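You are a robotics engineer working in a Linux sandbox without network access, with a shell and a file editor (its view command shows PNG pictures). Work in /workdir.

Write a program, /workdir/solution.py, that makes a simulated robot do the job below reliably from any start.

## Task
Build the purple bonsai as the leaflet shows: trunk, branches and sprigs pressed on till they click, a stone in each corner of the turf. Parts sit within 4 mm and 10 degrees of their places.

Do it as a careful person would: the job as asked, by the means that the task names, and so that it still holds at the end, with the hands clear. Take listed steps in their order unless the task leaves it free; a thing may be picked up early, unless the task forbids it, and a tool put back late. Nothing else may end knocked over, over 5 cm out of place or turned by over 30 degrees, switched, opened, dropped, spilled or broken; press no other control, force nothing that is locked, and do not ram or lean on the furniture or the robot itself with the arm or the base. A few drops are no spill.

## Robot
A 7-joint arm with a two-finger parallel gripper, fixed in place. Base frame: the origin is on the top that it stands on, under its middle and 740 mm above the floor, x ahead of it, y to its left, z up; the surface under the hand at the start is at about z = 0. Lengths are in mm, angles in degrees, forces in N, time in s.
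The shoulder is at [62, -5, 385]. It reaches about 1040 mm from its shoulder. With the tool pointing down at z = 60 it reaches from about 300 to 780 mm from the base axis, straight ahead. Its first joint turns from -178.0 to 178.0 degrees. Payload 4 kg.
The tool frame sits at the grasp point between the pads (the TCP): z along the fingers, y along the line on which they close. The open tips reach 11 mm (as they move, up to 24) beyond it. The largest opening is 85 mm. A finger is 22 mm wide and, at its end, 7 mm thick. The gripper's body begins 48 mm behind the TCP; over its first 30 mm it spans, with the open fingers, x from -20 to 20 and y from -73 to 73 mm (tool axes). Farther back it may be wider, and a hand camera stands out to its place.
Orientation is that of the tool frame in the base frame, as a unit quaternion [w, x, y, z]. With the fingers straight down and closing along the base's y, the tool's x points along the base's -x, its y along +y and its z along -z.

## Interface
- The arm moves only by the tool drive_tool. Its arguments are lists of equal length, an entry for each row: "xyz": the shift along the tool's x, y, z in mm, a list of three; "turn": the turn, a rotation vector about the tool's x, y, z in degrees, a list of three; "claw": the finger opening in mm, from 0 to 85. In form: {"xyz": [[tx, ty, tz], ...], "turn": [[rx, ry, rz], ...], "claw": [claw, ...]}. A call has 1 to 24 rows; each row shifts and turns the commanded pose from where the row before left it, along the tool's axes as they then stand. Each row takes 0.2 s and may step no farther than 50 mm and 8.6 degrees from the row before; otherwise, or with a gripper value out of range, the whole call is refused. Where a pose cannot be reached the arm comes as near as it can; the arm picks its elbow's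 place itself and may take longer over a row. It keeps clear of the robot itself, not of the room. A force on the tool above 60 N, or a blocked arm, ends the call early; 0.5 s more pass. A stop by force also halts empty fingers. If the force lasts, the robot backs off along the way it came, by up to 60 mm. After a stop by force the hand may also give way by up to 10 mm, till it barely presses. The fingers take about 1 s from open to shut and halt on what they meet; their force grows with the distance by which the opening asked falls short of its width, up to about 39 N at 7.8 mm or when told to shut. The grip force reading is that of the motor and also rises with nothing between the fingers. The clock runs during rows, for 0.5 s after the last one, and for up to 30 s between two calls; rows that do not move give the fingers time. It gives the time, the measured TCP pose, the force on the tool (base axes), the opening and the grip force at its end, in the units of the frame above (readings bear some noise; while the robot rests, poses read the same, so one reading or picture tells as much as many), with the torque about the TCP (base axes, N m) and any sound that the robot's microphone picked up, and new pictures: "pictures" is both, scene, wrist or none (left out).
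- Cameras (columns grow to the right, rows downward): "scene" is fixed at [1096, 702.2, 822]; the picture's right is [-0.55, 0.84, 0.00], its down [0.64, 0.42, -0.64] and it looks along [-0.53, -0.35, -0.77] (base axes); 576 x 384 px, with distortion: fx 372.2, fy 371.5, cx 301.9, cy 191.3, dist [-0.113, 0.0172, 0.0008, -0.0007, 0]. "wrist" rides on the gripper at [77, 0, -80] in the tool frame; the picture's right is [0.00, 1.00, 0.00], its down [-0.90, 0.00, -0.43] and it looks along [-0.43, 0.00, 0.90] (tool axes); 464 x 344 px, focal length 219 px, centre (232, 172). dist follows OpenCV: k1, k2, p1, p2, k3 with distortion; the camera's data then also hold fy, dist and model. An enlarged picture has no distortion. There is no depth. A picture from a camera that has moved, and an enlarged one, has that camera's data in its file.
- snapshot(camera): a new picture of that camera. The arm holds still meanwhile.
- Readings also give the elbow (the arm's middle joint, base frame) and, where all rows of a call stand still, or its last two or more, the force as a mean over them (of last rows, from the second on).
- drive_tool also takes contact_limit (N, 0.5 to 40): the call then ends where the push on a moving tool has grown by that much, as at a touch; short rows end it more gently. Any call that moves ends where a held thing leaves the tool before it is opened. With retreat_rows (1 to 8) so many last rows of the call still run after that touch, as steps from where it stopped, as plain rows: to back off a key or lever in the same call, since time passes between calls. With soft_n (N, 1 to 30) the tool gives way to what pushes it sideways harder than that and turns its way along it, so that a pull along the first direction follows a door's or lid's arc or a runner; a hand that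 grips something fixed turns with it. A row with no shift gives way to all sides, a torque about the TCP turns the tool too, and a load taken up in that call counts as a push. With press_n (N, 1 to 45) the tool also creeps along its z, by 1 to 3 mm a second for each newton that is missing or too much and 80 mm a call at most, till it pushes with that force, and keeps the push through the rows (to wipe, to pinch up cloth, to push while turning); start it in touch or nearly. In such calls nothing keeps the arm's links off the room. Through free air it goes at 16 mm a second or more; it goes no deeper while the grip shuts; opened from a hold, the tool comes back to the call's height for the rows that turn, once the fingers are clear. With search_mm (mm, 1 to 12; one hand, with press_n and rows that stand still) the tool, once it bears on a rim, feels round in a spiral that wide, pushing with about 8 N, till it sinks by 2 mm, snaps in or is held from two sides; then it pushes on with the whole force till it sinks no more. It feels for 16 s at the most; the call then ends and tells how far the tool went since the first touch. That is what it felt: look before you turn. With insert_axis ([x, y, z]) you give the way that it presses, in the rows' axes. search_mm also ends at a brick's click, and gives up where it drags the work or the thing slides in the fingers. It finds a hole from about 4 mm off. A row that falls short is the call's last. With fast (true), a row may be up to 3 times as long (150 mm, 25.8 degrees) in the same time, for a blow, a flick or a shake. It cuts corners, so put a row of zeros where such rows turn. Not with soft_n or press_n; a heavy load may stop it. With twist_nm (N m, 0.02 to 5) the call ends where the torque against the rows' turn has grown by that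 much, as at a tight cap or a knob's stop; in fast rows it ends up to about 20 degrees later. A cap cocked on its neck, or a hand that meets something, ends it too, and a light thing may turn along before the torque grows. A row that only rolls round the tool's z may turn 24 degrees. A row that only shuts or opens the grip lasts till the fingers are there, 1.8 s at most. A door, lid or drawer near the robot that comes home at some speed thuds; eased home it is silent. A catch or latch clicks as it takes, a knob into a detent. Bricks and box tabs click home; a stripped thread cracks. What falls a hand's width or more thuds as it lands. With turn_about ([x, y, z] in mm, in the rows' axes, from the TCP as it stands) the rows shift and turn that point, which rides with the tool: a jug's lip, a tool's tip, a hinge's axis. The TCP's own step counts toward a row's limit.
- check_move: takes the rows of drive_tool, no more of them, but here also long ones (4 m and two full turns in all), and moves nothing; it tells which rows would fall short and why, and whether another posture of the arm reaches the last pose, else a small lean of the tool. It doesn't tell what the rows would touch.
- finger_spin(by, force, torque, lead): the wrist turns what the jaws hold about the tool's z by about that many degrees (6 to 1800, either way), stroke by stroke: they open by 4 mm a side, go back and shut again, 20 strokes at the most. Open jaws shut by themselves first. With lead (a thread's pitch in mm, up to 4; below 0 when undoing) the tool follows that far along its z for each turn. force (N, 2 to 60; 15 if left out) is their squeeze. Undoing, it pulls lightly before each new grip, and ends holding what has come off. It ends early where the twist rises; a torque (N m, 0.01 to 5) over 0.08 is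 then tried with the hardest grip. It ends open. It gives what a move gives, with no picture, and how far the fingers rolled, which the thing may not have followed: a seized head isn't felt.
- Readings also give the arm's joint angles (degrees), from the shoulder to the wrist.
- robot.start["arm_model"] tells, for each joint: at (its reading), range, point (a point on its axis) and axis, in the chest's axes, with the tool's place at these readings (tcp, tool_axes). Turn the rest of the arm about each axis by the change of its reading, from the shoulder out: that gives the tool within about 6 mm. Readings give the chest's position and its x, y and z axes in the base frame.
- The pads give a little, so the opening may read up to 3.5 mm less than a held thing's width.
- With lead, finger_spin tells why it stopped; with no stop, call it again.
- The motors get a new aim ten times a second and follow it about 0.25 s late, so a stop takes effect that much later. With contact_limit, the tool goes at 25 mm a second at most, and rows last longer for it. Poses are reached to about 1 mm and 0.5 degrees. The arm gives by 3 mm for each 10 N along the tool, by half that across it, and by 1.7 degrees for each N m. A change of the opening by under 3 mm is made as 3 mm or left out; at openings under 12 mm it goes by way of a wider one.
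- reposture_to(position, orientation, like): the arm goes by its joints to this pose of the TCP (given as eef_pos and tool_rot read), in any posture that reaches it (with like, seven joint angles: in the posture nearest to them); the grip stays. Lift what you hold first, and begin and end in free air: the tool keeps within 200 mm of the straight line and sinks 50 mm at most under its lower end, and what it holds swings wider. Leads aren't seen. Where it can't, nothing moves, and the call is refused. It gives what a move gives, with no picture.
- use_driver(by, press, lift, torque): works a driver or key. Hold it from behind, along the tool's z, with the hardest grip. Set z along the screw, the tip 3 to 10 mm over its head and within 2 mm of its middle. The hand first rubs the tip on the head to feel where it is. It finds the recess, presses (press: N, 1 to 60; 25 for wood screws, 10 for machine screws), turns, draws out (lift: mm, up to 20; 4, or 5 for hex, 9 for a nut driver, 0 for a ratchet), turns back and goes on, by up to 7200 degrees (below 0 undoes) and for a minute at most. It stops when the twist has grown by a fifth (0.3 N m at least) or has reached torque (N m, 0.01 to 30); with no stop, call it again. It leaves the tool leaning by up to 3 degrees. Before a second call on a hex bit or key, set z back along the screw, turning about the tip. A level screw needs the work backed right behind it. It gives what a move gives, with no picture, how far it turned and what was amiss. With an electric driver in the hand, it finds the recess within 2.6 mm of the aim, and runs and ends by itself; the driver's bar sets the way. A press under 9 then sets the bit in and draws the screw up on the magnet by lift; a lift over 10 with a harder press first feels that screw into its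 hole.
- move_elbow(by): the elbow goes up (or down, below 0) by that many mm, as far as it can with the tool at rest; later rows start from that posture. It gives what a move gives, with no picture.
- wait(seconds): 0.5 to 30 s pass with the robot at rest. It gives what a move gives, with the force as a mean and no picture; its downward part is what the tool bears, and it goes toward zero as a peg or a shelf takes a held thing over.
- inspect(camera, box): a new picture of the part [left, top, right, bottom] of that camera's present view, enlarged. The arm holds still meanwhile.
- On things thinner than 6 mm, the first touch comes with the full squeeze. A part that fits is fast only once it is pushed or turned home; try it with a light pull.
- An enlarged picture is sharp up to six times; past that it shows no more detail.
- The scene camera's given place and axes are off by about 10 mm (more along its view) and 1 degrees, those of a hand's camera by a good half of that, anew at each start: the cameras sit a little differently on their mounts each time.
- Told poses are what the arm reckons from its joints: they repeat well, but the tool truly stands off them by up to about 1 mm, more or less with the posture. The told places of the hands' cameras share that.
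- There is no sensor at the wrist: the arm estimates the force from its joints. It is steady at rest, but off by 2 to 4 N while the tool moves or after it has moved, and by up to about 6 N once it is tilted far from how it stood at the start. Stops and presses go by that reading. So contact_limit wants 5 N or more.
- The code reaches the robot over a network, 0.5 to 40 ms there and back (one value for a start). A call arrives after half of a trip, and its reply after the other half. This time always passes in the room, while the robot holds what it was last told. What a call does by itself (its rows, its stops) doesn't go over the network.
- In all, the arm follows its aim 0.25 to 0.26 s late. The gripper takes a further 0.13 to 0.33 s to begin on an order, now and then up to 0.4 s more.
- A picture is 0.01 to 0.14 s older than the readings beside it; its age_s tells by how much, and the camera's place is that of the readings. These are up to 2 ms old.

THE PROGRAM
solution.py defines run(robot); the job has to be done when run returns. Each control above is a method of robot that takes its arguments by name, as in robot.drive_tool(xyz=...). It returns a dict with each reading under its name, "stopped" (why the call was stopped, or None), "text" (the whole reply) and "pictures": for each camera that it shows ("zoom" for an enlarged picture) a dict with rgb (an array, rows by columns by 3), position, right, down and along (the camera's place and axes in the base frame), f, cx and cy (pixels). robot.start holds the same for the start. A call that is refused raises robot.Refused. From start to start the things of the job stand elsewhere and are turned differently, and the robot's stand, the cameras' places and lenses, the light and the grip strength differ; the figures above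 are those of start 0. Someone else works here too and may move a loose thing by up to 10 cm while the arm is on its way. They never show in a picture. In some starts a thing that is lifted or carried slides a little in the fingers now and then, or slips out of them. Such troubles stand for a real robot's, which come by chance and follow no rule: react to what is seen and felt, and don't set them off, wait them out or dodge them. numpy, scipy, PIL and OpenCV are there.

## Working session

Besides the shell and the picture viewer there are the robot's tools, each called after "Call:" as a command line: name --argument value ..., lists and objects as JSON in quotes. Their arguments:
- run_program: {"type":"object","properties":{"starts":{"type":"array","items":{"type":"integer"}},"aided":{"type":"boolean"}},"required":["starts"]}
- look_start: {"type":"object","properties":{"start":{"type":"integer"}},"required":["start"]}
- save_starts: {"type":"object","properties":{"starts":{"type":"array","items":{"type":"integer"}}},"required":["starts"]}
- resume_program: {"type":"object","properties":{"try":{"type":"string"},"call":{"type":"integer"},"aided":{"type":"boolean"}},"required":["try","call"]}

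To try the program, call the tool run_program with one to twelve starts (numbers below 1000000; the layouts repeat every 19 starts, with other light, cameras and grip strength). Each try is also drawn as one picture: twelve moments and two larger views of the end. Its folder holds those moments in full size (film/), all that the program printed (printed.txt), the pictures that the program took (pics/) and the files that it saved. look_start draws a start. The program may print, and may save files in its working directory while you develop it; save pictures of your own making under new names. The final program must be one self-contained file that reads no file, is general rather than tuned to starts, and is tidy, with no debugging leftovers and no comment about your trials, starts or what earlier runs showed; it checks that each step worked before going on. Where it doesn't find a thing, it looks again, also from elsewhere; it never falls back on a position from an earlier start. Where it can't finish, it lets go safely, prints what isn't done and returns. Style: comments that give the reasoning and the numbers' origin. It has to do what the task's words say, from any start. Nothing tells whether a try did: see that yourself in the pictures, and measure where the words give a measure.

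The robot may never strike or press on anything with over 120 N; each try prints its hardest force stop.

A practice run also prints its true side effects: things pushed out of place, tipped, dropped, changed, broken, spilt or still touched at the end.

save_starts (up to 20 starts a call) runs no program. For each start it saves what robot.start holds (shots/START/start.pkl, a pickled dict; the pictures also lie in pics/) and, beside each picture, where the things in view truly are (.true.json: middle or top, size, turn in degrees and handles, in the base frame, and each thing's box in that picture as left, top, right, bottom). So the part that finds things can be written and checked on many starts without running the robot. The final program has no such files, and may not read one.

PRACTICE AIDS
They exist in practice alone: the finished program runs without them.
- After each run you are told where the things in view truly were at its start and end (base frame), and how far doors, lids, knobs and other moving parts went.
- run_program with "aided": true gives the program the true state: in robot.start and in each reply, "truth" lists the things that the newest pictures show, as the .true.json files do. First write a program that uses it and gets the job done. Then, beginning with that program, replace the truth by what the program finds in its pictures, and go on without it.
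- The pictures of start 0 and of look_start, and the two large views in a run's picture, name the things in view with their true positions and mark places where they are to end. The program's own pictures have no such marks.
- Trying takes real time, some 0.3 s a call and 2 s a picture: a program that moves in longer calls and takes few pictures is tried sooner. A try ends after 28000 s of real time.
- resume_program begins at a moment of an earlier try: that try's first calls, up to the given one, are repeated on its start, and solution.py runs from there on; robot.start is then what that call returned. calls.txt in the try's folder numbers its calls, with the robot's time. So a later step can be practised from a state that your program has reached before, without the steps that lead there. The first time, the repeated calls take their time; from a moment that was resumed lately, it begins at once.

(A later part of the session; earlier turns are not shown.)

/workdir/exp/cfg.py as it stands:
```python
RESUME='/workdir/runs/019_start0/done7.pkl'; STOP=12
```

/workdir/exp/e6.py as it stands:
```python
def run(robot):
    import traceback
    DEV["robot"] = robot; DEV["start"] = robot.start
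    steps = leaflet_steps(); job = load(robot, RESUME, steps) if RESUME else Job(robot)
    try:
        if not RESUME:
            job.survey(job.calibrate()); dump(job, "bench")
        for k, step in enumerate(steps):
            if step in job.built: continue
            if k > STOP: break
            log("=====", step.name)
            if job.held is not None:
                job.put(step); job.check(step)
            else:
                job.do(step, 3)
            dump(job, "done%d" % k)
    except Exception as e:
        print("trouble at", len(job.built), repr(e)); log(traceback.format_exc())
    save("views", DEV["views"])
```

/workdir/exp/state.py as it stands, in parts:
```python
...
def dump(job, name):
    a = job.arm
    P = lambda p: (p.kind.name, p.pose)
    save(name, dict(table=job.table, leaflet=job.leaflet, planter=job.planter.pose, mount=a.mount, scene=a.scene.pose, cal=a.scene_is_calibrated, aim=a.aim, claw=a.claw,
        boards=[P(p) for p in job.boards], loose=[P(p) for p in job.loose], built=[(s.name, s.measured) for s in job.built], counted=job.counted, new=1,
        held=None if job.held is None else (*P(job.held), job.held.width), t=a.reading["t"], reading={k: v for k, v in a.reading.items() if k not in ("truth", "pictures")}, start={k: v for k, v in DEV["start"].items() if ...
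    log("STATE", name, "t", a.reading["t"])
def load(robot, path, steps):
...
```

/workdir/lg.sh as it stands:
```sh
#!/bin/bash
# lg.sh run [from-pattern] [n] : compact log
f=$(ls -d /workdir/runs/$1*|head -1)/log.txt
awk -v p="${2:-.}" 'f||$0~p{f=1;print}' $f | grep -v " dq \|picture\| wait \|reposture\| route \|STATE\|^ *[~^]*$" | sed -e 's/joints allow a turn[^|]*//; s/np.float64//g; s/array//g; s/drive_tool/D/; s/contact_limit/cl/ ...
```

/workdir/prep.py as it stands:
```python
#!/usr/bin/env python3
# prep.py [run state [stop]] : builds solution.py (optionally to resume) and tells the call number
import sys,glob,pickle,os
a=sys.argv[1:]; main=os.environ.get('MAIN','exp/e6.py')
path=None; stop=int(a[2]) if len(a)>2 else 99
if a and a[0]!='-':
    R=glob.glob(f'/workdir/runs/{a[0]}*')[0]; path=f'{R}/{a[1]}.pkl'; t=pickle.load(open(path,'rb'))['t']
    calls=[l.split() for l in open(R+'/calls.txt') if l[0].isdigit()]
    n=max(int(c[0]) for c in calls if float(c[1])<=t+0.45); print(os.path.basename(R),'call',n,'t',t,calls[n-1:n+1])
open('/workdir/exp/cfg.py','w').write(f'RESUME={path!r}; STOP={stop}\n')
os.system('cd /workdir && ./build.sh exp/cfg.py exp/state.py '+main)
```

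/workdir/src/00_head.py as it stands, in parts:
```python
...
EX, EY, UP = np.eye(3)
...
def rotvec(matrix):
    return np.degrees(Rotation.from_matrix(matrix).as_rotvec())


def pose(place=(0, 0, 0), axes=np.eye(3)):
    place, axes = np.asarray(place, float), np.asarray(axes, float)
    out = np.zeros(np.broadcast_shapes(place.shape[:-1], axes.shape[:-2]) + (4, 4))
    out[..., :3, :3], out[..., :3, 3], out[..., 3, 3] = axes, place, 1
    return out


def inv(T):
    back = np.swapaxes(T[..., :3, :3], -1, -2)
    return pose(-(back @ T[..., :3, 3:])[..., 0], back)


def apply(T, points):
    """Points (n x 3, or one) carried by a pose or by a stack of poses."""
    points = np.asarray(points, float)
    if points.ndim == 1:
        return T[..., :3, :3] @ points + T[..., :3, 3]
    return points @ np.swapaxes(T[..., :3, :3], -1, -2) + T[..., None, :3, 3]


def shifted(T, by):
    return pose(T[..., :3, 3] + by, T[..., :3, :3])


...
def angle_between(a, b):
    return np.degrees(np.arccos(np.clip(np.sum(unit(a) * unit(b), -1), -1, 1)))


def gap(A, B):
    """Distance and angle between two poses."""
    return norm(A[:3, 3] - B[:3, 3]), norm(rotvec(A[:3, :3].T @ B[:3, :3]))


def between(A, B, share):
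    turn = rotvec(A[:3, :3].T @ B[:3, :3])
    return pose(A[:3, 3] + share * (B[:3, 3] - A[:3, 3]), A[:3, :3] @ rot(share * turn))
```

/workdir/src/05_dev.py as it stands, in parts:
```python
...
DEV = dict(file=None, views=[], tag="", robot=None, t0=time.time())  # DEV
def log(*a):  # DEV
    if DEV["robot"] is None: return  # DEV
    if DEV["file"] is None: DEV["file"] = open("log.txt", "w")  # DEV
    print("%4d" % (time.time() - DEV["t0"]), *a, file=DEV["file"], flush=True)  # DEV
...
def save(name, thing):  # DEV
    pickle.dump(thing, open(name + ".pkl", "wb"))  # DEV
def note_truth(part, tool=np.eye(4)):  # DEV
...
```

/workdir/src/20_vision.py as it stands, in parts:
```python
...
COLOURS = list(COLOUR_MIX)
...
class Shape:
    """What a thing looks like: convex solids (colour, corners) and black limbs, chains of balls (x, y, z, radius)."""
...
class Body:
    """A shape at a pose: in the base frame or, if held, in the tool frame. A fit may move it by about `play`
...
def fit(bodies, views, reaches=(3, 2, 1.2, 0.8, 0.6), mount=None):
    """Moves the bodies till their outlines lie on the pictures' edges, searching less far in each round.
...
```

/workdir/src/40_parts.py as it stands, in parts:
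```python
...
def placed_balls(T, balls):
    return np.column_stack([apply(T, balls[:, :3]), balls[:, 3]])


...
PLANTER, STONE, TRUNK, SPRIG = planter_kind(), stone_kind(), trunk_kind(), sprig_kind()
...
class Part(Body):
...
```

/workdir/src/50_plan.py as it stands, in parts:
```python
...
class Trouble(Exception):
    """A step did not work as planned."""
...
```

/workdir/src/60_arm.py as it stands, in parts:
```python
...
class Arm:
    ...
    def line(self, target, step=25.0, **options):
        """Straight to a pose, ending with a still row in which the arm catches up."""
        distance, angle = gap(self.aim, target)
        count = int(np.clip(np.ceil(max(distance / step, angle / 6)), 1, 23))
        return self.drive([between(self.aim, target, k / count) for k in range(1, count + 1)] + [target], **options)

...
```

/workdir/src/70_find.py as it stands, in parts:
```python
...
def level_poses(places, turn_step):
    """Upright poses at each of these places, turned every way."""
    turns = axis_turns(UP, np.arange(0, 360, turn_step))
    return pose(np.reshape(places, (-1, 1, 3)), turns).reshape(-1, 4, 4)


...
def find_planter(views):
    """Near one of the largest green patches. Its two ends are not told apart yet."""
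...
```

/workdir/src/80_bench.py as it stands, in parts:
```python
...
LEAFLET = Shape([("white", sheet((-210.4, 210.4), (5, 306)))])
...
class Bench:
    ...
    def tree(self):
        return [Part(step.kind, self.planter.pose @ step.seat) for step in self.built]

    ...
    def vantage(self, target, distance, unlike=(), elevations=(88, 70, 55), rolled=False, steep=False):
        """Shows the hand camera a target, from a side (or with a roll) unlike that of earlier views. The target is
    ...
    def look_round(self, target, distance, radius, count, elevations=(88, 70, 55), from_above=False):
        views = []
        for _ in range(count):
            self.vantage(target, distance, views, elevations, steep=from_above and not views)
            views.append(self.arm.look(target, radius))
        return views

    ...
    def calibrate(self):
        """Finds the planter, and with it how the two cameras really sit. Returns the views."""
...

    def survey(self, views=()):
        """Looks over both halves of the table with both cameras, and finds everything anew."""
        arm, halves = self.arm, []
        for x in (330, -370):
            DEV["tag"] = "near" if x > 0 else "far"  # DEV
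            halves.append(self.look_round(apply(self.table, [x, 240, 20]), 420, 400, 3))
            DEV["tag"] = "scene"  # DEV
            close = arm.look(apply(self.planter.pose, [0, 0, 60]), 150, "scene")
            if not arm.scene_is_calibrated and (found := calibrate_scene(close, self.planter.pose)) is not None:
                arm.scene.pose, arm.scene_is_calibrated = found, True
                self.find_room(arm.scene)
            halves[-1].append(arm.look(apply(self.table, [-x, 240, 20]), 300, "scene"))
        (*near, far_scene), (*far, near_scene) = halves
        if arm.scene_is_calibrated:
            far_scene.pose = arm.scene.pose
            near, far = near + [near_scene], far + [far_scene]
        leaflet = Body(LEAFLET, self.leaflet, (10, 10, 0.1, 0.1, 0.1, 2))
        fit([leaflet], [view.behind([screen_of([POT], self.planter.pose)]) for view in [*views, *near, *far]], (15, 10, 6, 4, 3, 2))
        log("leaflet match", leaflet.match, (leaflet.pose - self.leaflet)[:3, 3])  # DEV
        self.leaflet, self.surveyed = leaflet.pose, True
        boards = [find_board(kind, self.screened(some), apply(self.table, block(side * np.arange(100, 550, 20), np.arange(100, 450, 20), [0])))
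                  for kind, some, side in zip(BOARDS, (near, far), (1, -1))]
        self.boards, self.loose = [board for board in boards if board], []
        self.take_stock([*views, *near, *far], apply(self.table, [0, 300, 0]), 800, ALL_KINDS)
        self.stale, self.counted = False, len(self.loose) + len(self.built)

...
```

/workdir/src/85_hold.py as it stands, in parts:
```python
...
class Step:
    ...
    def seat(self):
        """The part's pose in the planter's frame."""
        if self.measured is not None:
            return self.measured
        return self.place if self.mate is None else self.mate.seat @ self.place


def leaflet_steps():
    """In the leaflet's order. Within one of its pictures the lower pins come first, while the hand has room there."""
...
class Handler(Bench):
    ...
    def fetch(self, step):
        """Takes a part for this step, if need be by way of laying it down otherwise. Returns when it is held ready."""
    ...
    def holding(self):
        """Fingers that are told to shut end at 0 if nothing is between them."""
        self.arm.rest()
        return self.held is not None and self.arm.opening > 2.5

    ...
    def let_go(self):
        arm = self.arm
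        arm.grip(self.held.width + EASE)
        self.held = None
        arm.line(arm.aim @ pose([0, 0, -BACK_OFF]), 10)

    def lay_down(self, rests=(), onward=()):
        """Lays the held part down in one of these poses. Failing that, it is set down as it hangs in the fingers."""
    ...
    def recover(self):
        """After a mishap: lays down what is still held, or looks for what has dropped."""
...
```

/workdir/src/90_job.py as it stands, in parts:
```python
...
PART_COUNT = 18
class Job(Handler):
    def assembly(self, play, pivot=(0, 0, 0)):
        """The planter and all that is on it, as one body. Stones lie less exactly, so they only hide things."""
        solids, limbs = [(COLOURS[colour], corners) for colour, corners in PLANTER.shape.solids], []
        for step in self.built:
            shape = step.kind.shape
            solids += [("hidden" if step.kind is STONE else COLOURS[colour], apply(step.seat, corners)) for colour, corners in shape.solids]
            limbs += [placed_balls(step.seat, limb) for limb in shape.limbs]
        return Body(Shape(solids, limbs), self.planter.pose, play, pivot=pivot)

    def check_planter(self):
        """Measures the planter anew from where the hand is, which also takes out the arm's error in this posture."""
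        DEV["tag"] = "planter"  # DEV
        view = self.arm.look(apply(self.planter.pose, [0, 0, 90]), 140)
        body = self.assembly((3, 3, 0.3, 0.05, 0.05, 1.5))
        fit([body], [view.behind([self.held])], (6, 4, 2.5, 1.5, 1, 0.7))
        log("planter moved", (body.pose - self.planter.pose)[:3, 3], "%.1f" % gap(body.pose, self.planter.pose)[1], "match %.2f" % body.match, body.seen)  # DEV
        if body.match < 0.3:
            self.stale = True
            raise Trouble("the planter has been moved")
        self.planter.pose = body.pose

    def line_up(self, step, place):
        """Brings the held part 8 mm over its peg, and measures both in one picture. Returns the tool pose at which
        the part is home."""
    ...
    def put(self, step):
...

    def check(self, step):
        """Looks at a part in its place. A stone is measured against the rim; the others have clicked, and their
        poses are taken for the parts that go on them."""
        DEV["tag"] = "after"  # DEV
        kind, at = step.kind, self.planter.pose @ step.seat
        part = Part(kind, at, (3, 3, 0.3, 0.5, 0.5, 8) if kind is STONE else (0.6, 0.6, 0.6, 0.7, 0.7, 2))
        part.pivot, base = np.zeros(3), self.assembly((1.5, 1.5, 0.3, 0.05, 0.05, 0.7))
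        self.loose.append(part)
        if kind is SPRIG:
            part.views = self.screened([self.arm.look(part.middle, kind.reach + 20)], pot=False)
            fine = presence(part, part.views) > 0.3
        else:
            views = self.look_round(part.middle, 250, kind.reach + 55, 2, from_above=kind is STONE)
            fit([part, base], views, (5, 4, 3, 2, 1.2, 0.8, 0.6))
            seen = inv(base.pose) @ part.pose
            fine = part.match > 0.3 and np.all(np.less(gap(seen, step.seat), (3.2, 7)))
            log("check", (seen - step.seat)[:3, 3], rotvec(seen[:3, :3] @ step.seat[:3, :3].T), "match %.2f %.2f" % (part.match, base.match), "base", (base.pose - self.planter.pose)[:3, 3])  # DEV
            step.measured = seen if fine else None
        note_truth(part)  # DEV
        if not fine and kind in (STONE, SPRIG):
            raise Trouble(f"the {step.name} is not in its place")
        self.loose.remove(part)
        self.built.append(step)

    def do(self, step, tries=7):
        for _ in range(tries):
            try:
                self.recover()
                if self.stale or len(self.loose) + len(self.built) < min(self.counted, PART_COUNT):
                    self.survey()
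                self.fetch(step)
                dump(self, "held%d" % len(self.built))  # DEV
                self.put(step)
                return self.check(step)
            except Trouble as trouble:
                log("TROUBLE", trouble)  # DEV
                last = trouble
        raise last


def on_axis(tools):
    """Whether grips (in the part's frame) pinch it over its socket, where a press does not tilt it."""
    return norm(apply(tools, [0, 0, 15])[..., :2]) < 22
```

Call:
resume_program --try "019_start0" --call 423 --aided true

```text
start 0: the program ran to its end; ended at 1094 s after 208 calls; force stops 0; side effects: tree sprig6 is still touched; picture: runs/022_start0/film.png
truly, at the start (base frame, mm): tree planter middle [520.0, 240.0, 41.0], turned 180.0 degrees; marble stone middle [475.0, 112.0, 10.0], turned 51.0 degrees; marble stone middle [510.0, 390.0, 10.0], turned -35.0 degrees; marble stone middle [563.0, 132.0, 10.0], turned 49.0 degrees; marble stone middle [377.0, 359.0, 10.0], turned -33.0 degrees; wrapped trunk middle [884.0, 372.0, 45.0], turned -109.0 degrees; long branch middle [885.0, 226.0, 50.0], turned -174.0 degrees; short branch middle [598.0, 395.0, 26.0], turned -100.0 degrees; forked branch middle [732.0, 135.0, 23.0], turned 127.0 degrees; round sprig middle [43.0, 350.0, 21.0], turned 30.0 degrees; round sprig middle [343.0, 189.0, 21.0], turned 171.0 degrees; round sprig middle [76.0, 444.0, 21.0], turned -176.0 degrees; round sprig middle [358.0, 291.0, 21.0], turned -80.0 degrees; round sprig middle [220.0, 317.0, 44.0], turned 180.0 degrees; round sprig middle [379.0, 436.0, 21.0], turned -139.0 degrees; round sprig middle [263.0, 455.0, 21.0], turned 144.0 degrees
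truly, at the end (base frame, mm): tree planter middle [521.0, 237.0, 42.0], turned -179.0 degrees; marble stone middle [594.0, 206.0, 67.0], turned 178.0 degrees; marble stone middle [444.0, 267.0, 67.0], turned -178.0 degrees; marble stone middle [448.0, 202.0, 67.0], turned -177.0 degrees; marble stone middle [594.0, 271.0, 68.0], turned -179.0 degrees; wrapped trunk middle [530.0, 219.0, 154.0], turned 179.0 degrees; long branch middle [619.0, 236.0, 164.0], turned -178.0 degrees; short branch middle [450.0, 234.0, 183.0], turned -178.0 degrees; forked branch middle [535.0, 159.0, 203.0], turned -179.0 degrees; round sprig middle [43.0, 350.0, 21.0], turned 30.0 degrees; round sprig middle [343.0, 189.0, 21.0], turned 171.0 degrees; round sprig middle [76.0, 444.0, 21.0], turned -176.0 degrees; round sprig middle [358.0, 291.0, 21.0], turned -80.0 degrees; round sprig middle [535.0, 120.0, 238.0], turned 171.0 degrees; round sprig middle [539.0, 124.0, 299.0], turned 1.0 degrees; round sprig middle [263.0, 455.0, 21.0], turned 144.0 degrees
trouble at 8 Trouble('the planter has been moved')
```

```bash
cd /workdir && W=230 ./lg.sh 022 "=== sprig" 400 | grep -v "D {} ->\|D {'cl'" | cut -c1-200 | head -100
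```

```text
 139 ===== sprig 1 on the forked branch
 139 ranks [ 2. 60. 1.7 2.1 1. 20.6 2.7 2.5 3.4 2.3]
 145 stock [('sprig', 217, 320, 41, 0)] 10
 145 located match 0.00 0
 145 truth [220.0, 317.0, 44.0] 180.0 0 err [-3.6 3.1 0. ] az -20 tilt 0
 152 stock [('sprig', 218, 319, 41, 0)] 10
 152 located match 0.00 0
 152 truth [220.0, 317.0, 44.0] 180.0 0 err [-2.6 2.6 0. ] az -20 tilt 0
 157 stock [('sprig', 221, 317, 41, 0)] 10
 157 located match 0.00 2
 157 truth [220.0, 317.0, 44.0] 180.0 0 err [0.2 0.4 0. ] az -20 tilt 0
 157 pick 297 seat 480 both 297 best 1.2
 160 grip 334 cost 1.2 width 42.0 z in part [ 0.4 -0.3 -0.9] at [-3.7 2.1 50.3] z [ 0.3 -0.4 -0.9]
 161 sharpened 1.9 0.0 match 0.85 26
 161 truth [220.0, 317.0, 44.0] 180.0 0 err [ 0.1 -1.4 0. ] az -20 tilt 0
 169 in hand tries 1 score 0.99
 169 in hand [-2.1 -0.4 0.6] [14.9 -2.5 25.8] match 1.00 32
 169 truth [220.0, 317.0, 84.0] 180.0 0 err [ 1.1 -2.5 0.3] az -50 tilt 3
 169 bring [0.6 0.6 0.6 0.6]
 174 in hand tries 1 score 0.99
 174 in hand [ 0.1 0.1 -0.3] [-0.3 0.5 0.2] match 1.00 33
 174 truth [531.0, 128.0, 282.0] 170.0 3 err [-0.5 -1.4 -0.7] az -60 tilt 1
 174 planter moved [ 0.3 -1.9 0.1] 0.1 match 0.62 360
 175 line up: held [ 0.7 0. -1. ] [0.2 1.4 0. ] match 0.98 62 target [-0.1 0.6 -0.2] match 0.64 104
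 175 truth [532.0, 126.0, 261.0] 170.0 2 err [-0.7 -1. 0. ] az -60 tilt 2
 177 touch at [ 0.6 -0.7 9.9]
 181 D {'press_n': 9, 'insert_axis': [0.49222307794502673, -0.00856854889057368, 0.8704269191082237], 'search_mm': 4} -> t946 [529.4, 128.5, 259.6] F[1.0, -0.8, 4.8] w43.8 | the tool went since the fi
 181 searched to [ 1. -1.5 0.4]
 183 D {'press_n': 8, 'insert_axis': [0.49841604012031293, -0.00597962365193308, 0.8669173519152606]} -> t948 [529.5, 128.4, 259.4] F[0.5, -1.4, 7.9] w43.8 
 183 pressed 8 to [ 1.1 -1.6 0.2]
 184 D {'press_n': 12, 'insert_axis': [0.49841604012031293, -0.00597962365193308, 0.8669173519152606]} -> t949 [529.5, 128.3, 259.3] F[-0.5, -1.4, 11.6] w43.8 
 184 pressed 12 to [ 1.1 -1.7 0.1]
 185 D {'press_n': 16, 'insert_axis': [0.49841604012031293, -0.00597962365193308, 0.8669173519152606]} -> t950 [529.5, 128.1, 258.4] F[-2.8, -2.2, 15.2] w43.8 | heard: snap
 185 pressed 16 to [ 1.1 -1.9 -0.8]
 186 rested at [ 1.1 -1.9 -0.8] [-2.9 -2.3 15.5]
 187 eased at [ 1. -1.8 -0.7] [-1. -1.5 8.2]
 188 eased at [ 1. -1.8 -0.6] [-0.3 -1. 4.2]
 190 eased at [ 1. -1.6 -0.5] [0.1 0.2 1.3]
 193 truth [532.0, 126.0, 240.0] 170.0 0 err [-0.9 -1. 0.8] az -90 tilt 0
 193 TROUBLE the sprig 1 on the forked branch is not in its place
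 193 ranks [20.7 60. 20.6 20.7 20.7 20.9 20.6 20.9 20.9 20.3]
 198 stock [] 10
 202 stock [] 10
 209 stock [] 9
 209 TROUBLE the sprig is not where it was
 233 leaflet match 0.9623059866962306 [-0.6 0.2 -0. ]
 235 sprig board [217.1 281.5] score 0.71
 237 branch board [865.4 217.6] score 1.27
 245 stock [('sprig', 360, 293, 21, 90), ('sprig', 339, 187, 21, 90), ('sprig', 258, 455, 21, 100), ('sprig', 380, 436, 21, 90), ('sprig', 272, 102, 21, 90), ('sprig', 74, 444, 21, 90), ('sprig', 40, 
 246 ranks [ 2.4 60. 4. 2. 2.2 2.6 4. 20.7 3.7]
 259 stock [('sprig', 380, 434, 21, 99)] 9
 259 located match 0.95 41
 259 truth [379.0, 436.0, 21.0] -139.0 90 err [-0.5 -0.4 -0.3] az -161 tilt 98
 259 pick 34 seat 480 both 10 best 1.9
 267 grip 253 cost 1.9 width 42.0 z in part [-0.7 -0.2 -0.7] at [14.2 3.8 57.7] z [ 0.6 -0.6 -0.6]
 268 sharpened 2.6 5.1 match 0.74 78
 268 truth [379.0, 436.0, 21.0] -139.0 90 err [-1.1 -0.2 -0.1] az -150 tilt 93
 276 in hand tries 1 score 0.99
 276 in hand [-1.3 -0.2 2. ] [113.1 -0.1 120.2] match 1.00 36
 276 truth [380.0, 435.0, 59.0] -139.0 90 err [-1.7 0.3 -0.7] az 33 tilt 90
 276 bring [0.7 0.8 0.8 0.9]
 289 in hand tries 29 score 0.70
 289 in hand [ 2. -0.6 -0.5] [ 0.3 2.1 -0.4] match 0.71 38
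 289 truth [539.0, 124.0, 299.0] 1.0 3 err [-0.6 0.2 -0.7] az -90 tilt 2
 290 planter moved [ 0.1 -0.3 -0. ] 1.3 match 0.23 145
 290 TROUBLE the planter has been moved
 290 Traceback (most recent call last):
 File "solution.py", line 2243, in run
 job.do(step, 3)
 File "solution.py", line 2193, in do
 raise last
 File "solution.py", line 2188, in do
 self.put(step)
 File "solution.py", line 2136, in put
 self.check_planter()
 File "solution.py", line 2063, in check_planter
 raise Trouble("the planter has been moved")
<run_path>.Trouble: the planter has been moved
```

```bash
cd /workdir && python - <<'E'
p='src/90_job.py'; s=open(p).read()
old=s[s.index('    def check(self, step):'):s.index('def on_axis(')]
new='''    def check(self, step):
        """Measures a stone in its place against the rim. A trunk or a branch has clicked, so it is there, but how it
        is turned matters for the parts that go on it."""
        DEV["tag"] = "after"  # DEV
        kind, at = step.kind, self.planter.pose @ step.seat
        part = Part(kind, at, (3, 3, 0.3, 0.5, 0.5, 8) if kind is STONE else (0.6, 0.6, 0.6, 0.7, 0.7, 2))
        part.pivot, base = np.zeros(3), self.assembly((1.5, 1.5, 0.3, 0.05, 0.05, 0.7))
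        self.built.append(step)
        views = self.look_round(part.middle, 250, kind.reach + 55, 2, from_above=kind is STONE)
        fit([part, base], views, (5, 4, 3, 2, 1.2, 0.8, 0.6))
        seen = inv(base.pose) @ part.pose
        log("check", (seen - step.seat)[:3, 3], rotvec(seen[:3, :3] @ step.seat[:3, :3].T), "match %.2f %.2f" % (part.match, base.match), "base", (base.pose - self.planter.pose)[:3, 3]); note_truth(part)  # DEV
        if part.match > 0.3 and np.all(np.less(gap(seen, step.seat), (3.2, 7))):
            step.measured = seen
        elif kind is STONE:
            self.built.remove(step)
            self.loose.append(part)
            raise Trouble(f"{step.name} is not in its place")

    def do(self, step, tries=6):
        """Tries one step till it is done, putting right what goes wrong in between."""
        for _ in range(tries):
            try:
                self.recover()
                if step in self.built:
                    return
                if self.stale or len(self.loose) + len(self.built) < min(self.counted, PART_COUNT):
                    self.survey()
                self.fetch(step)
                dump(self, "held%d" % len(self.built))  # DEV
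                self.put(step)
                return self.built.append(step) if step.kind is SPRIG else self.check(step)
            except Trouble as trouble:
                log("TROUBLE", trouble)  # DEV
                print(f"{step.name}: {trouble}")

    def build(self, steps):
        """A step that will not work is tried once more at the end, when the table is clearer."""
        for step in 2 * steps:
            if step not in self.built and (step.mate is None or step.mate in self.built):
                if steps.index(step) > STOP: return  # DEV
                log("=====", step.name)  # DEV
                self.do(step)
                dump(self, "done%d" % steps.index(step))  # DEV

    def leave(self):
        """Empties the hand and takes it well away from the tree."""
        try:
            if self.holding():
                self.lay_down()
            self.held = None
            self.vantage(apply(self.planter.pose, [0, 0, 150]), 400)
        except Trouble:
            if self.holding():  # set it down right here
                self.arm.line(shifted(self.arm.aim, -self.arm.aim[2, 3] * UP), contact_limit=5)
                self.let_go()


'''
s=s.replace(old,new)
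s+='''def run(robot):
    DEV["robot"] = robot; DEV["start"] = robot.start  # DEV
    steps, job = leaflet_steps(), None  # DEV
    if RESUME: job = load(robot, RESUME, steps); HOOK(job, steps)  # DEV
    job = job or Job(robot)  # DEV
    try:
        if not RESUME: job.survey(job.calibrate()); dump(job, "bench")  # DEV
        job.build(steps)
    except Trouble as trouble:
        print("Stopped:", trouble)
    except Exception as e: import traceback; print(repr(e)); log(traceback.format_exc())  # DEV
    save("views", DEV["views"])  # DEV
    if job.planter is not None:
        job.leave()
    left = [step.name for step in steps if step not in job.built]
    print("Not done: " + ", ".join(left) if left else "The bonsai is built.")
'''
open(p,'w').write(s)
p='src/80_bench.py'; s=open(p).read()
s=s.replace('''        leaflet = Body(LEAFLET''','''        if self.counted:
            self.follow_planter([*near, *far])
        leaflet = Body(LEAFLET''')
s=s.replace('''    def survey(self, views=()):''','''    def assembly(self, play, pivot=(0, 0, 0)):
        """The planter and all that is on it, as one body. Stones lie less exactly, so they only hide things."""
        solids, limbs = [(COLOURS[colour], corners) for colour, corners in PLANTER.shape.solids], []
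        for step in self.built:
            shape = step.kind.shape
            solids += [("hidden" if step.kind is STONE else COLOURS[colour], apply(step.seat, corners)) for colour, corners in shape.solids]
            limbs += [placed_balls(step.seat, limb) for limb in shape.limbs]
        return Body(Shape(solids, limbs), self.planter.pose, play, pivot=pivot)

    def follow_planter(self, views):
        """Finds the planter again, where it was or elsewhere."""
        found = find_planter(views)
        starts = [self.planter.pose, *([] if found is None else found @ level_poses([0, 0, 0], 180))]
        bodies = []
        for start in starts:
            if angle_between(start[:3, 0], self.planter.pose[:3, 0]) < 90:
                bodies.append(self.assembly((8, 8, 0.3, 0.05, 0.05, 4)))
                bodies[-1].pose = start
                fit(bodies[-1:], views, (12, 8, 5, 3, 2, 1.2, 0.8))
        log("follow planter", [(b.pose[:3, 3], b.match) for b in bodies])  # DEV
        self.planter.pose = max(bodies, key=lambda body: body.match).pose

    def survey(self, views=()):''')
open(p,'w').write(s)
p='src/90_job.py'; s=open(p).read()
s=s[:s.index('    def assembly(')]+s[s.index('    def check_planter('):]
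open(p,'w').write(s)
p='prep.py'; s=open(p).read()
s=s.replace("f'RESUME={path!r}; STOP={stop}\\n'","f'RESUME={path!r}; STOP={stop}\\ndef HOOK(job, steps):\\n    '+os.environ.get('HOOK','pass')+'\\n'").replace("os.environ.get('MAIN','exp/e6.py')","os.environ.get('MAIN','')")
open(p,'w').write(s)
E
./prep.py - -
```

```text
2278 solution.py
```

Call:
run_program --starts '[0,1,2,3]' --aided true

```text
start 0: the program ran to its end; ended at 6996 s after 3867 calls; force stops 0; side effects: tree sprig6 on the floor; tree sprig10 on the floor; picture: runs/023_start0/film.png
truly, at the start (base frame, mm): tree planter middle [520.0, 240.0, 41.0], turned 180.0 degrees; marble stone middle [475.0, 112.0, 10.0], turned 51.0 degrees; marble stone middle [510.0, 390.0, 10.0], turned -35.0 degrees; marble stone middle [563.0, 132.0, 10.0], turned 49.0 degrees; marble stone middle [377.0, 359.0, 10.0], turned -33.0 degrees; wrapped trunk middle [884.0, 372.0, 45.0], turned -109.0 degrees; long branch middle [885.0, 226.0, 50.0], turned -174.0 degrees; short branch middle [598.0, 395.0, 26.0], turned -100.0 degrees; forked branch middle [732.0, 135.0, 23.0], turned 127.0 degrees; round sprig middle [43.0, 350.0, 21.0], turned 30.0 degrees; round sprig middle [343.0, 189.0, 21.0], turned 171.0 degrees; round sprig middle [76.0, 444.0, 21.0], turned -176.0 degrees; round sprig middle [358.0, 291.0, 21.0], turned -80.0 degrees; round sprig middle [220.0, 317.0, 44.0], turned 180.0 degrees; round sprig middle [379.0, 436.0, 21.0], turned -139.0 degrees; round sprig middle [263.0, 455.0, 21.0], turned 144.0 degrees
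truly, at the end (base frame, mm): tree planter middle [501.0, 237.0, 41.0], turned -179.0 degrees; marble stone middle [475.0, 112.0, 10.0], turned 51.0 degrees; marble stone middle [573.0, 270.0, 66.0], turned 177.0 degrees; marble stone middle [428.0, 205.0, 66.0], turned 176.0 degrees; wrapped trunk middle [510.0, 220.0, 153.0], turned -178.0 degrees; long branch middle [646.0, 64.0, 90.0], turned -164.0 degrees; short branch middle [419.0, 238.0, 174.0], turned -175.0 degrees; forked branch middle [717.0, 173.0, 19.0], turned 167.0 degrees; round sprig middle [43.0, 350.0, 21.0], turned 30.0 degrees; round sprig middle [341.0, 219.0, 21.0], turned 166.0 degrees; round sprig middle [476.0, 203.0, 76.0], turned 23.0 degrees; round sprig middle [358.0, 290.0, 21.0], turned -80.0 degrees; round sprig middle [510.0, 249.0, 260.0], turned -145.0 degrees; round sprig middle [995.0, 1399.0, -719.0], turned -162.0 degrees; round sprig middle [686.0, 246.0, 21.0], turned 27.0 degrees; round sprig middle [262.0, 210.0, 35.0], turned -34.0 degrees
tone is not where it was
stone 2: the stone is not where it was
stone 2: the stone is not where it was
stone 2: the stone is not where it was
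stone 3: the stone is not where it was
stone 3: the stone is not where it was
stone 3: the stone is not where it was
stone 3: the stone is not where it was
stone 3: the stone is not where it was
stone 3: the stone is not where it was
long branch: no long branch is to be found
long branch: no long branch is to be found
long branch: no long branch is to be found
long branch: no long branch is to be found
long branch: no long branch is to be found
long branch: no long branch is to be found
forked branch: no forked branch is to be found
forked branch: no forked branch is to be found
forked branch: no forked branch is to be found
forked branch: no forked branch is to be found
forked branch: no forked branch is to be found
forked branch: no forked branch is to be found
sprig 1 on the short branch: the planter has been moved
sprig 1 on the short branch: the planter has been moved
sprig 1 on the short branch: the planter has been moved
sprig 1 on the short branch: the planter has been moved
sprig 1 on the short branch: the arm was stopped on its way (the held thing left the tool; the commanded pose is now the measured one)
sprig 1 on the short branch: the sprig 1 on the short branch does not go on
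sprig 2 on the short branch: the sprig 2 on the short branch does not go on
sprig 2 on the short branch: the sprig 2 on the short branch does not go on
sprig 2 on the short branch: the sprig 2 on the short branch does not go on
sprig 2 on the short branch: the sprig 2 on the short branch does not go on
sprig 2 on the short branch: the sprig 2 on the short branch does not go on
sprig 2 on the short branch: the sprig 2 on the short branch does not go on
sprig 3 on the short branch: the sprig 3 on the short branch does not go on
sprig 3 on the short branch: the sprig has been moved
sprig 3 on the short branch: the sprig is out of reach
sprig 3 on the short branch: the sprig is out of reach
sprig 3 on the short branch: the fingers did not get round the sprig
sprig 3 on the short branch: the sprig is not where it was
Not done: stone 1, stone 2, stone 3, long branch, forked branch, sprig 1 on the forked branch, sprig 2 on the forked branch, sprig 3 on the forked branch, sprig 1 on the long branch, sprig 2 on the long branch, sprig 3 on the long branch, sprig 1 on the short branch, sprig 2 on the short branch, sprig 3 on the short branch

start 1: the program ran to its end; ended at 5065 s after 2883 calls; force stops 0; side effects: tree sprig4 on the floor; tree sprig6 on the floor; picture: runs/023_start1/film.png
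truly, at the start (base frame, mm): tree planter middle [526.0, 234.0, 41.0], turned -179.0 degrees; marble stone middle [490.0, 119.0, 10.0], turned 29.0 degrees; marble stone middle [502.0, 381.0, 10.0], turned -132.0 degrees; marble stone middle [358.0, 325.0, 10.0], turned -63.0 degrees; marble stone middle [403.0, 111.0, 10.0], turned -3.0 degrees; wrapped trunk middle [986.0, 291.0, 40.0], turned -41.0 degrees; long branch middle [850.0, 266.0, 50.0], turned -166.0 degrees; short branch middle [680.0, 279.0, 21.0], turned 80.0 degrees; forked branch middle [798.0, 74.0, 23.0], turned 108.0 degrees; round sprig middle [198.0, 257.0, 35.0], turned 123.0 degrees; round sprig middle [56.0, 392.0, 21.0], turned 46.0 degrees; round sprig middle [362.0, 261.0, 21.0], turned -165.0 degrees; round sprig middle [240.0, 466.0, 21.0], turned 37.0 degrees; round sprig middle [430.0, 352.0, 21.0], turned -150.0 degrees; round sprig middle [271.0, 243.0, 35.0], turned 149.0 degrees; round sprig middle [359.0, 426.0, 21.0], turned 111.0 degrees
truly, at the end (base frame, mm): tree planter middle [526.0, 226.0, 41.0], turned 178.0 degrees; marble stone middle [490.0, 120.0, 10.0], turned 29.0 degrees; marble stone middle [598.0, 254.0, 66.0], turned 177.0 degrees; marble stone middle [450.0, 199.0, 66.0], turned 180.0 degrees; marble stone middle [454.0, 261.0, 66.0], turned 175.0 degrees; wrapped trunk middle [534.0, 209.0, 153.0], turned 176.0 degrees; long branch middle [624.0, 221.0, 163.0], turned 177.0 degrees; short branch middle [455.0, 230.0, 182.0], turned 178.0 degrees; forked branch middle [535.0, 150.0, 203.0], turned 179.0 degrees; round sprig middle [567.0, 157.0, 255.0], turned 47.0 degrees; round sprig middle [451.0, 197.0, 237.0], turned 109.0 degrees; round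 sprig middle [635.0, 254.0, 213.0], turned 104.0 degrees; round sprig middle [-33.0, 1370.0, -719.0], turned -70.0 degrees; round sprig middle [505.0, 155.0, 259.0], turned 113.0 degrees; round sprig middle [535.0, 112.0, 240.0], turned -107.0 degrees; round sprig middle [626.0, 186.0, 219.0], turned -38.0 degrees
g 3 on the forked branch: the sprig is not where it was
sprig 3 on the forked branch: the arm was stopped on its way (the held thing left the tool; the commanded pose is now the measured one)
sprig 3 on the forked branch: the sprig has been moved
sprig 3 on the forked branch: the sprig is not where it was
sprig 1 on the long branch: the sprig has been moved
sprig 1 on the long branch: the sprig is not where it was
sprig 1 on the long branch: the sprig has been moved
sprig 1 on the long branch: no way to turn the sprig over
sprig 1 on the long branch: the sprig has been moved
sprig 1 on the long branch: no way to turn the sprig over
sprig 2 on the long branch: the sprig is not where it was
sprig 2 on the long branch: the planter has been moved
sprig 1 on the short branch: the sprig has been moved
sprig 1 on the short branch: the sprig is not where it was
sprig 1 on the short branch: the sprig has been moved
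sprig 1 on the short branch: the sprig is not where it was
sprig 1 on the short branch: the sprig has been moved
sprig 1 on the short branch: the sprig is not where it was
sprig 2 on the short branch: the sprig has been moved
sprig 2 on the short branch: the sprig is not where it was
sprig 3 on the short branch: the sprig is not to be made out in the fingers
stone 2: no way to turn the stone over
stone 2: no way to turn the stone over
stone 2: no way to turn the stone over
stone 2: no way to turn the stone over
stone 2: no way to turn the stone over
stone 2: no way to turn the stone over
sprig 1 on the forked branch: the sprig is out of reach
sprig 3 on the forked branch: the sprig is out of reach
sprig 3 on the forked branch: the sprig is out of reach
sprig 3 on the forked branch: the sprig is out of reach
sprig 3 on the forked branch: the sprig is out of reach
sprig 1 on the long branch: no sprig is to be found
sprig 1 on the long branch: no sprig is to be found
sprig 1 on the long branch: no sprig is to be found
sprig 1 on the long branch: no sprig is to be found
sprig 1 on the long branch: no sprig is to be found
sprig 1 on the long branch: no sprig is to be found
sprig 1 on the short branch: no sprig is to be found
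sprig 1 on the short branch: no sprig is to be found
sprig 1 on the short branch: no sprig is to be found
sprig 1 on the short branch: no sprig is to be found
sprig 1 on the short branch: no sprig is to be found
sprig 1 on the short branch: no sprig is to be found
Not done: stone 2, sprig 1 on the long branch, sprig 1 on the short branch

start 2: the program ran to its end; ended at 9698 s after 4926 calls; force stops 1, the hardest at 75 N; side effects: tree sprig1 on the floor; tree sprig2 on the floor; tree sprig6 on the floor; tree sprig7 on the floor; tree sprig8 on the floor; tree stone1 on the floor; picture: runs/023_start2/film.png
truly, at the start (base frame, mm): tree planter middle [526.0, 242.0, 41.0], turned -178.0 degrees; marble stone middle [486.0, 99.0, 10.0], turned -130.0 degrees; marble stone middle [434.0, 369.0, 10.0], turned -76.0 degrees; marble stone middle [585.0, 423.0, 10.0], turned 152.0 degrees; marble stone middle [654.0, 403.0, 10.0], turned 111.0 degrees; wrapped trunk middle [976.0, 302.0, 43.0], turned -33.0 degrees; long branch middle [869.0, 257.0, 50.0], turned -168.0 degrees; short branch middle [823.0, 359.0, 49.0], turned -168.0 degrees; forked branch middle [846.0, 130.0, 33.0], turned -70.0 degrees; round sprig middle [286.0, 101.0, 21.0], turned 56.0 degrees; round sprig middle [503.0, 400.0, 21.0], turned -137.0 degrees; round sprig middle [364.0, 199.0, 21.0], turned -147.0 degrees; round sprig middle [237.0, 210.0, 35.0], turned 59.0 degrees; round sprig middle [68.0, 440.0, 21.0], turned -58.0 degrees; round sprig middle [194.0, 466.0, 21.0], turned -13.0 degrees; round sprig middle [339.0, 402.0, 21.0], turned 84.0 degrees
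truly, at the end (base frame, mm): tree planter middle [372.0, 280.0, 49.0], turned -129.0 degrees; marble stone middle [314.0, 462.0, 10.0], turned 40.0 degrees; marble stone middle [412.0, 367.0, 74.0], turned 107.0 degrees; marble stone middle [457.0, 308.0, 71.0], turned -100.0 degrees; wrapped trunk middle [400.0, 276.0, 160.0], turned -129.0 degrees; long branch middle [443.0, 356.0, 167.0], turned -129.0 degrees; short branch middle [705.0, 358.0, 35.0], turned -171.0 degrees; forked branch middle [599.0, 311.0, 42.0], turned 56.0 degrees; round sprig middle [484.0, 1455.0, -719.0], turned -166.0 degrees; round sprig middle [306.0, 126.0, 21.0], turned 110.0 degrees; round sprig middle [201.0, 202.0, 35.0], turned 55.0 degrees; round sprig middle [604.0, 51.0, 21.0], turned -120.0 degrees; round sprig middle [460.0, 1387.0, -719.0], turned -13.0 degrees; round sprig middle [955.0, 1007.0, -719.0], turned 24.0 degrees; round sprig middle [1273.0, 1184.0, -719.0], turned 36.0 degrees; round sprig middle [237.0, 273.0, 35.0], turned -26.0 degrees
he stone over
stone 4: no way to turn the stone over
short branch: the fingers did not get round the short branch
short branch: the fingers did not get round the short branch
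short branch: the fingers did not get round the short branch
short branch: the fingers did not get round the short branch
short branch: the fingers did not get round the short branch
short branch: the fingers did not get round the short branch
forked branch: the forked branch does not come to lie in a useful way
forked branch: the forked branch does not come to lie in a useful way
forked branch: the forked branch does not come to lie in a useful way
forked branch: the forked branch does not come to lie in a useful way
forked branch: the forked branch does not come to lie in a useful way
forked branch: the forked branch does not come to lie in a useful way
sprig 1 on the trunk: the sprig is not where it was
sprig 1 on the trunk: the planter has been moved
sprig 1 on the trunk: the planter has been moved
sprig 1 on the trunk: the planter has been moved
sprig 1 on the trunk: the planter has been moved
sprig 1 on the trunk: the planter has been moved
sprig 1 on the long branch: the planter has been moved
sprig 1 on the long branch: the planter has been moved
sprig 1 on the long branch: the fingers did not get round the sprig
sprig 1 on the long branch: the sprig is not where it was
sprig 1 on the long branch: the sprig has been moved
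sprig 1 on the long branch: the sprig is not where it was
sprig 2 on the long branch: the planter has been moved
sprig 2 on the long branch: the planter has been moved
sprig 2 on the long branch: the planter has been moved
sprig 2 on the long branch: the planter has been moved
sprig 2 on the long branch: the planter has been moved
sprig 2 on the long branch: the planter has been moved
sprig 3 on the long branch: the planter has been moved
sprig 3 on the long branch: the planter has been moved
sprig 3 on the long branch: the planter has been moved
sprig 3 on the long branch: the planter has been moved
sprig 3 on the long branch: the planter has been moved
sprig 3 on the long branch: the planter has been moved
Not done: stone 1, stone 2, stone 3, stone 4, short branch, forked branch, sprig 1 on the forked branch, sprig 2 on the forked branch, sprig 3 on the forked branch, sprig 1 on the trunk, sprig 1 on the long branch, sprig 2 on the long branch, sprig 3 on the long branch, sprig 1 on the short branch, sprig 2 on the short branch, sprig 3 on the short branch

start 3: the program ran to its end; ended at 6114 s after 3557 calls; force stops 1, the hardest at 68 N; side effects: tree planter on the floor; tree short on the floor; tree sprig1 on the floor; tree stone2 on the floor; picture: runs/023_start3/film.png
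truly, at the start (base frame, mm): tree planter middle [577.0, -220.0, 41.0], turned -136.0 degrees; marble stone middle [711.0, -97.0, 10.0], turned -149.0 degrees; marble stone middle [551.0, 100.0, 10.0], turned -6.0 degrees; marble stone middle [452.0, -315.0, 10.0], turned -19.0 degrees; marble stone middle [598.0, 7.0, 10.0], turned 60.0 degrees; wrapped trunk middle [775.0, -617.0, 35.0], turned 126.0 degrees; long branch middle [775.0, -424.0, 50.0], turned 143.0 degrees; short branch middle [837.0, -295.0, 33.0], turned -117.0 degrees; forked branch middle [690.0, -310.0, 23.0], turned -43.0 degrees; round sprig middle [648.0, -55.0, 21.0], turned 153.0 degrees; round sprig middle [509.0, -55.0, 21.0], turned -149.0 degrees; round sprig middle [361.0, -124.0, 21.0], turned 123.0 degrees; round sprig middle [426.0, 79.0, 35.0], turned -157.0 degrees; round sprig middle [494.0, 49.0, 35.0], turned -96.0 degrees; round sprig middle [304.0, 219.0, 21.0], turned 7.0 degrees; round sprig middle [439.0, -145.0, 21.0], turned -25.0 degrees
truly, at the end (base frame, mm): tree planter middle [791.0, 209.0, -699.0], turned 0.0 degrees; marble stone middle [713.0, 189.0, -674.0], turned -180.0 degrees; marble stone middle [452.0, -315.0, 10.0], turned -19.0 degrees; marble stone middle [534.0, -404.0, 10.0], turned -92.0 degrees; wrapped trunk middle [782.0, 226.0, -587.0], turned -1.0 degrees; long branch middle [693.0, 210.0, -577.0], turned 0.0 degrees; short branch middle [737.0, 97.0, -719.0], turned -177.0 degrees; forked branch middle [779.0, 285.0, -537.0], turned -1.0 degrees; round sprig middle [679.0, 646.0, -719.0], turned 147.0 degrees; round sprig middle [748.0, 278.0, -485.0], turned 153.0 degrees; round sprig middle [361.0, -124.0, 21.0], turned 123.0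 degrees; round sprig middle [371.0, 1.0, 35.0], turned -149.0 degrees; round sprig middle [493.0, 49.0, 35.0], turned -96.0 degrees; round sprig middle [810.0, 281.0, -481.0], turned -105.0 degrees; round sprig middle [781.0, 197.0, -480.0], turned -121.0 degrees; round sprig middle [311.0, 111.0, 35.0], turned -158.0 degrees
een moved
sprig 2 on the long branch: the planter has been moved
sprig 2 on the long branch: the planter has been moved
sprig 2 on the long branch: the planter has been moved
sprig 2 on the long branch: the planter has been moved
sprig 3 on the long branch: the planter has been moved
sprig 3 on the long branch: the planter has been moved
sprig 3 on the long branch: the planter has been moved
sprig 3 on the long branch: the planter has been moved
sprig 3 on the long branch: the planter has been moved
sprig 3 on the long branch: the planter has been moved
stone 3: no way to turn the stone over
stone 3: no way to turn the stone over
stone 3: no way to turn the stone over
stone 3: no way to turn the stone over
stone 3: no way to turn the stone over
stone 3: no way to turn the stone over
stone 4: no way to turn the stone over
stone 4: no way to turn the stone over
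stone 4: no way to turn the stone over
stone 4: no way to turn the stone over
stone 4: no way to turn the stone over
stone 4: no way to turn the stone over
short branch: no short branch is to be found
short branch: no short branch is to be found
short branch: no short branch is to be found
short branch: no short branch is to be found
short branch: no short branch is to be found
short branch: no short branch is to be found
sprig 1 on the long branch: the planter has been moved
sprig 1 on the long branch: the planter has been moved
sprig 1 on the long branch: the planter has been moved
sprig 1 on the long branch: the planter has been moved
sprig 1 on the long branch: the planter has been moved
sprig 1 on the long branch: the planter has been moved
sprig 2 on the long branch: the planter has been moved
sprig 2 on the long branch: the planter has been moved
sprig 2 on the long branch: the planter has been moved
sprig 2 on the long branch: the planter has been moved
sprig 2 on the long branch: the planter has been moved
sprig 2 on the long branch: the planter has been moved
sprig 3 on the long branch: the planter has been moved
sprig 3 on the long branch: the planter has been moved
sprig 3 on the long branch: the planter has been moved
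sprig 3 on the long branch: the planter has been moved
sprig 3 on the long branch: the planter has been moved
sprig 3 on the long branch: the planter has been moved
Not done: stone 3, stone 4, short branch, sprig 1 on the long branch, sprig 2 on the long branch, sprig 3 on the long branch, sprig 1 on the short branch, sprig 2 on the short branch, sprig 3 on the short branch
```

```bash
cd /workdir; ls runs | tail -4
```

```text
023_start0
023_start1
023_start2
023_start3
```

```bash
cd /workdir
cat > tr.sh <<'E'
#!/bin/bash
# tr.sh run [n] : steps and troubles, compact
for d in /workdir/runs/$1*; do echo "## $d"; grep -n "=====\|TROUBLE\|Error" $d/log.txt | sed -e 's/===== /|/; s/TROUBLE/!/; s/ on the / /; s/ branch//; s/  */ /g; s/: */:/' | head -${2:-30} | tr '\n' ';' | cut -c1-${W:-1500}; echo; done
E
chmod +x tr.sh; ./tr.sh 023 32
```

```text
## /workdir/runs/023_start0
93:83 |stone 1;166:133 ! stone 1 is not in its place;209:155 ! the stone is not where it was;301:215 ! no way to carry the stone there;362:250 ! a straight move fell short (None);472:311 ! a straight move fell short (None);569:358 ! no way to carry the stone there;571:358 |stone 2;619:377 ! no way to carry the stone there;667:397 ! no way to carry the stone there;717:419 ! no way to carry the stone there;765:439 ! no way to carry the stone there;813:458 ! no way to carry the stone there;861:479 ! no way to carry the stone there;863:479 |stone 3;911:497 ! no way to carry the stone there;959:516 ! no way to carry the stone there;1007:536 ! no way to carry the stone there;1055:557 ! no way to carry the stone there;1114:585 ! no way to carry the stone there;1221:648 ! no way to carry the stone there;1223:648 |stone 4;1271:673 ! no way to carry the stone there;1330:704 ! no way to carry the stone there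;1413:753 |trunk;1518:826 |long;1624:898 ! the planter has been moved;1692:957 ! no long is to be found;1749:1015 ! no long is to be found;1806:1073 ! no long is to be found;1863:1131 ! no long is to be found;1920:1190 ! no long is to be found;

## /workdir/runs/023_start1
95:81 |stone 1;167:126 |stone 2;262:175 ! no way to carry the stone there;314:201 ! no way to carry the stone there;366:221 ! no way to carry the stone there;418:248 ! no way to carry the stone there;470:272 ! no way to carry the stone there;522:297 ! no way to carry the stone there;524:297 |stone 3;576:325 ! no way to carry the stone there;658:358 ! stone 3 is not in its place;727:386 ! stone 3 is not in its place;766:403 ! no way to carry the stone there;827:428 ! no way to carry the stone there;914:473 |stone 4;986:502 |trunk;1140:587 |long;1271:670 |short;1417:761 |forked;1500:816 ! the forked has slipped out of the fingers;1722:1000 |sprig 1 forked;1775:1037 ! the planter has been moved;1934:1159 ! the sprig has been moved;1975:1182 ! the sprig is not where it was;2068:1260 ! the planter has been moved;2077:1272 ! the arm was stopped on its way (the held thing left the tool; the commanded pose is now the measured one);2197:1369 ! the planter has been moved;2199:1369 |sprig 2 forked;2326:1464 |sprig 3 forked;2379:1497 ! the sprig is not to be made out in the fingers;2487:1578 ! the sprig has been moved;2526:1600 ! the sprig is not where it was;

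## /workdir/runs/023_start2
93:84 |stone 1;166:128 ! stone 1 is not in its place;211:155 ! the stone is not where it was;310:225 ! a straight move fell short (None);426:293 ! a straight move fell short (None);561:360 ! stone 1 is not in its place;603:377 ! the stone is not where it was;605:377 |stone 2;699:436 ! no way to carry the stone there;768:471 ! a straight move fell short (None);819:494 ! no way to carry the stone there;867:513 ! no way to carry the stone there;918:537 ! the stone is not where it was;1007:590 ! no way to carry the stone there;1009:590 |stone 3;1091:639 ! stone 3 is not in its place;1130:665 ! the stone is not where it was;1180:702 ! no stone is to be found;1281:785 ! the stone has been moved;1326:811 ! the stone has been moved;1373:839 ! the stone has been moved;1375:839 |stone 4;1423:862 ! the stone has been moved;1467:885 ! the stone has been moved;1510:906 ! the stone has been moved;1556:929 ! the stone has been moved;1604:963 ! the stone has been moved;1647:986 ! the stone has been moved;1649:986 |trunk;1811:1090 |long;1952:1175 |short;2057:1257 ! the short is not where it was;

## /workdir/runs/023_start3
95:83 |stone 1;136:114 ! no way to carry the stone there;221:160 |stone 2;317:211 ! no way to carry the stone there;463:285 ! no way to carry the stone there;513:313 ! no way to carry the stone there;609:357 ! no way to carry the stone there;655:378 ! no way to carry the stone there;736:414 |stone 3;875:481 ! no way to carry the stone there;921:500 ! no way to carry the stone there;967:519 ! no way to carry the stone there;1013:538 ! no way to carry the stone there;1059:558 ! no way to carry the stone there;1105:579 ! no way to carry the stone there;1107:579 |stone 4;1157:601 ! no way to carry the stone there;1207:629 ! no way to carry the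 stone there;1257:659 ! no way to carry the stone there;1309:687 ! no way to carry the stone there;1361:713 ! no way to carry the stone there;1413:740 ! no way to carry the stone there;1415:740 |trunk;1602:875 |long;1747:968 |short;1944:1120 ! the short does not come to lie in a useful way;2139:1258 ! the short has slipped out of the fingers;2373:1415 ! the short does not click;2421:1446 ! the short is not where it was;2422:1446 ! no short is to be found;2471:1487 ! no short is to be found;2473:1487 |forked;
```

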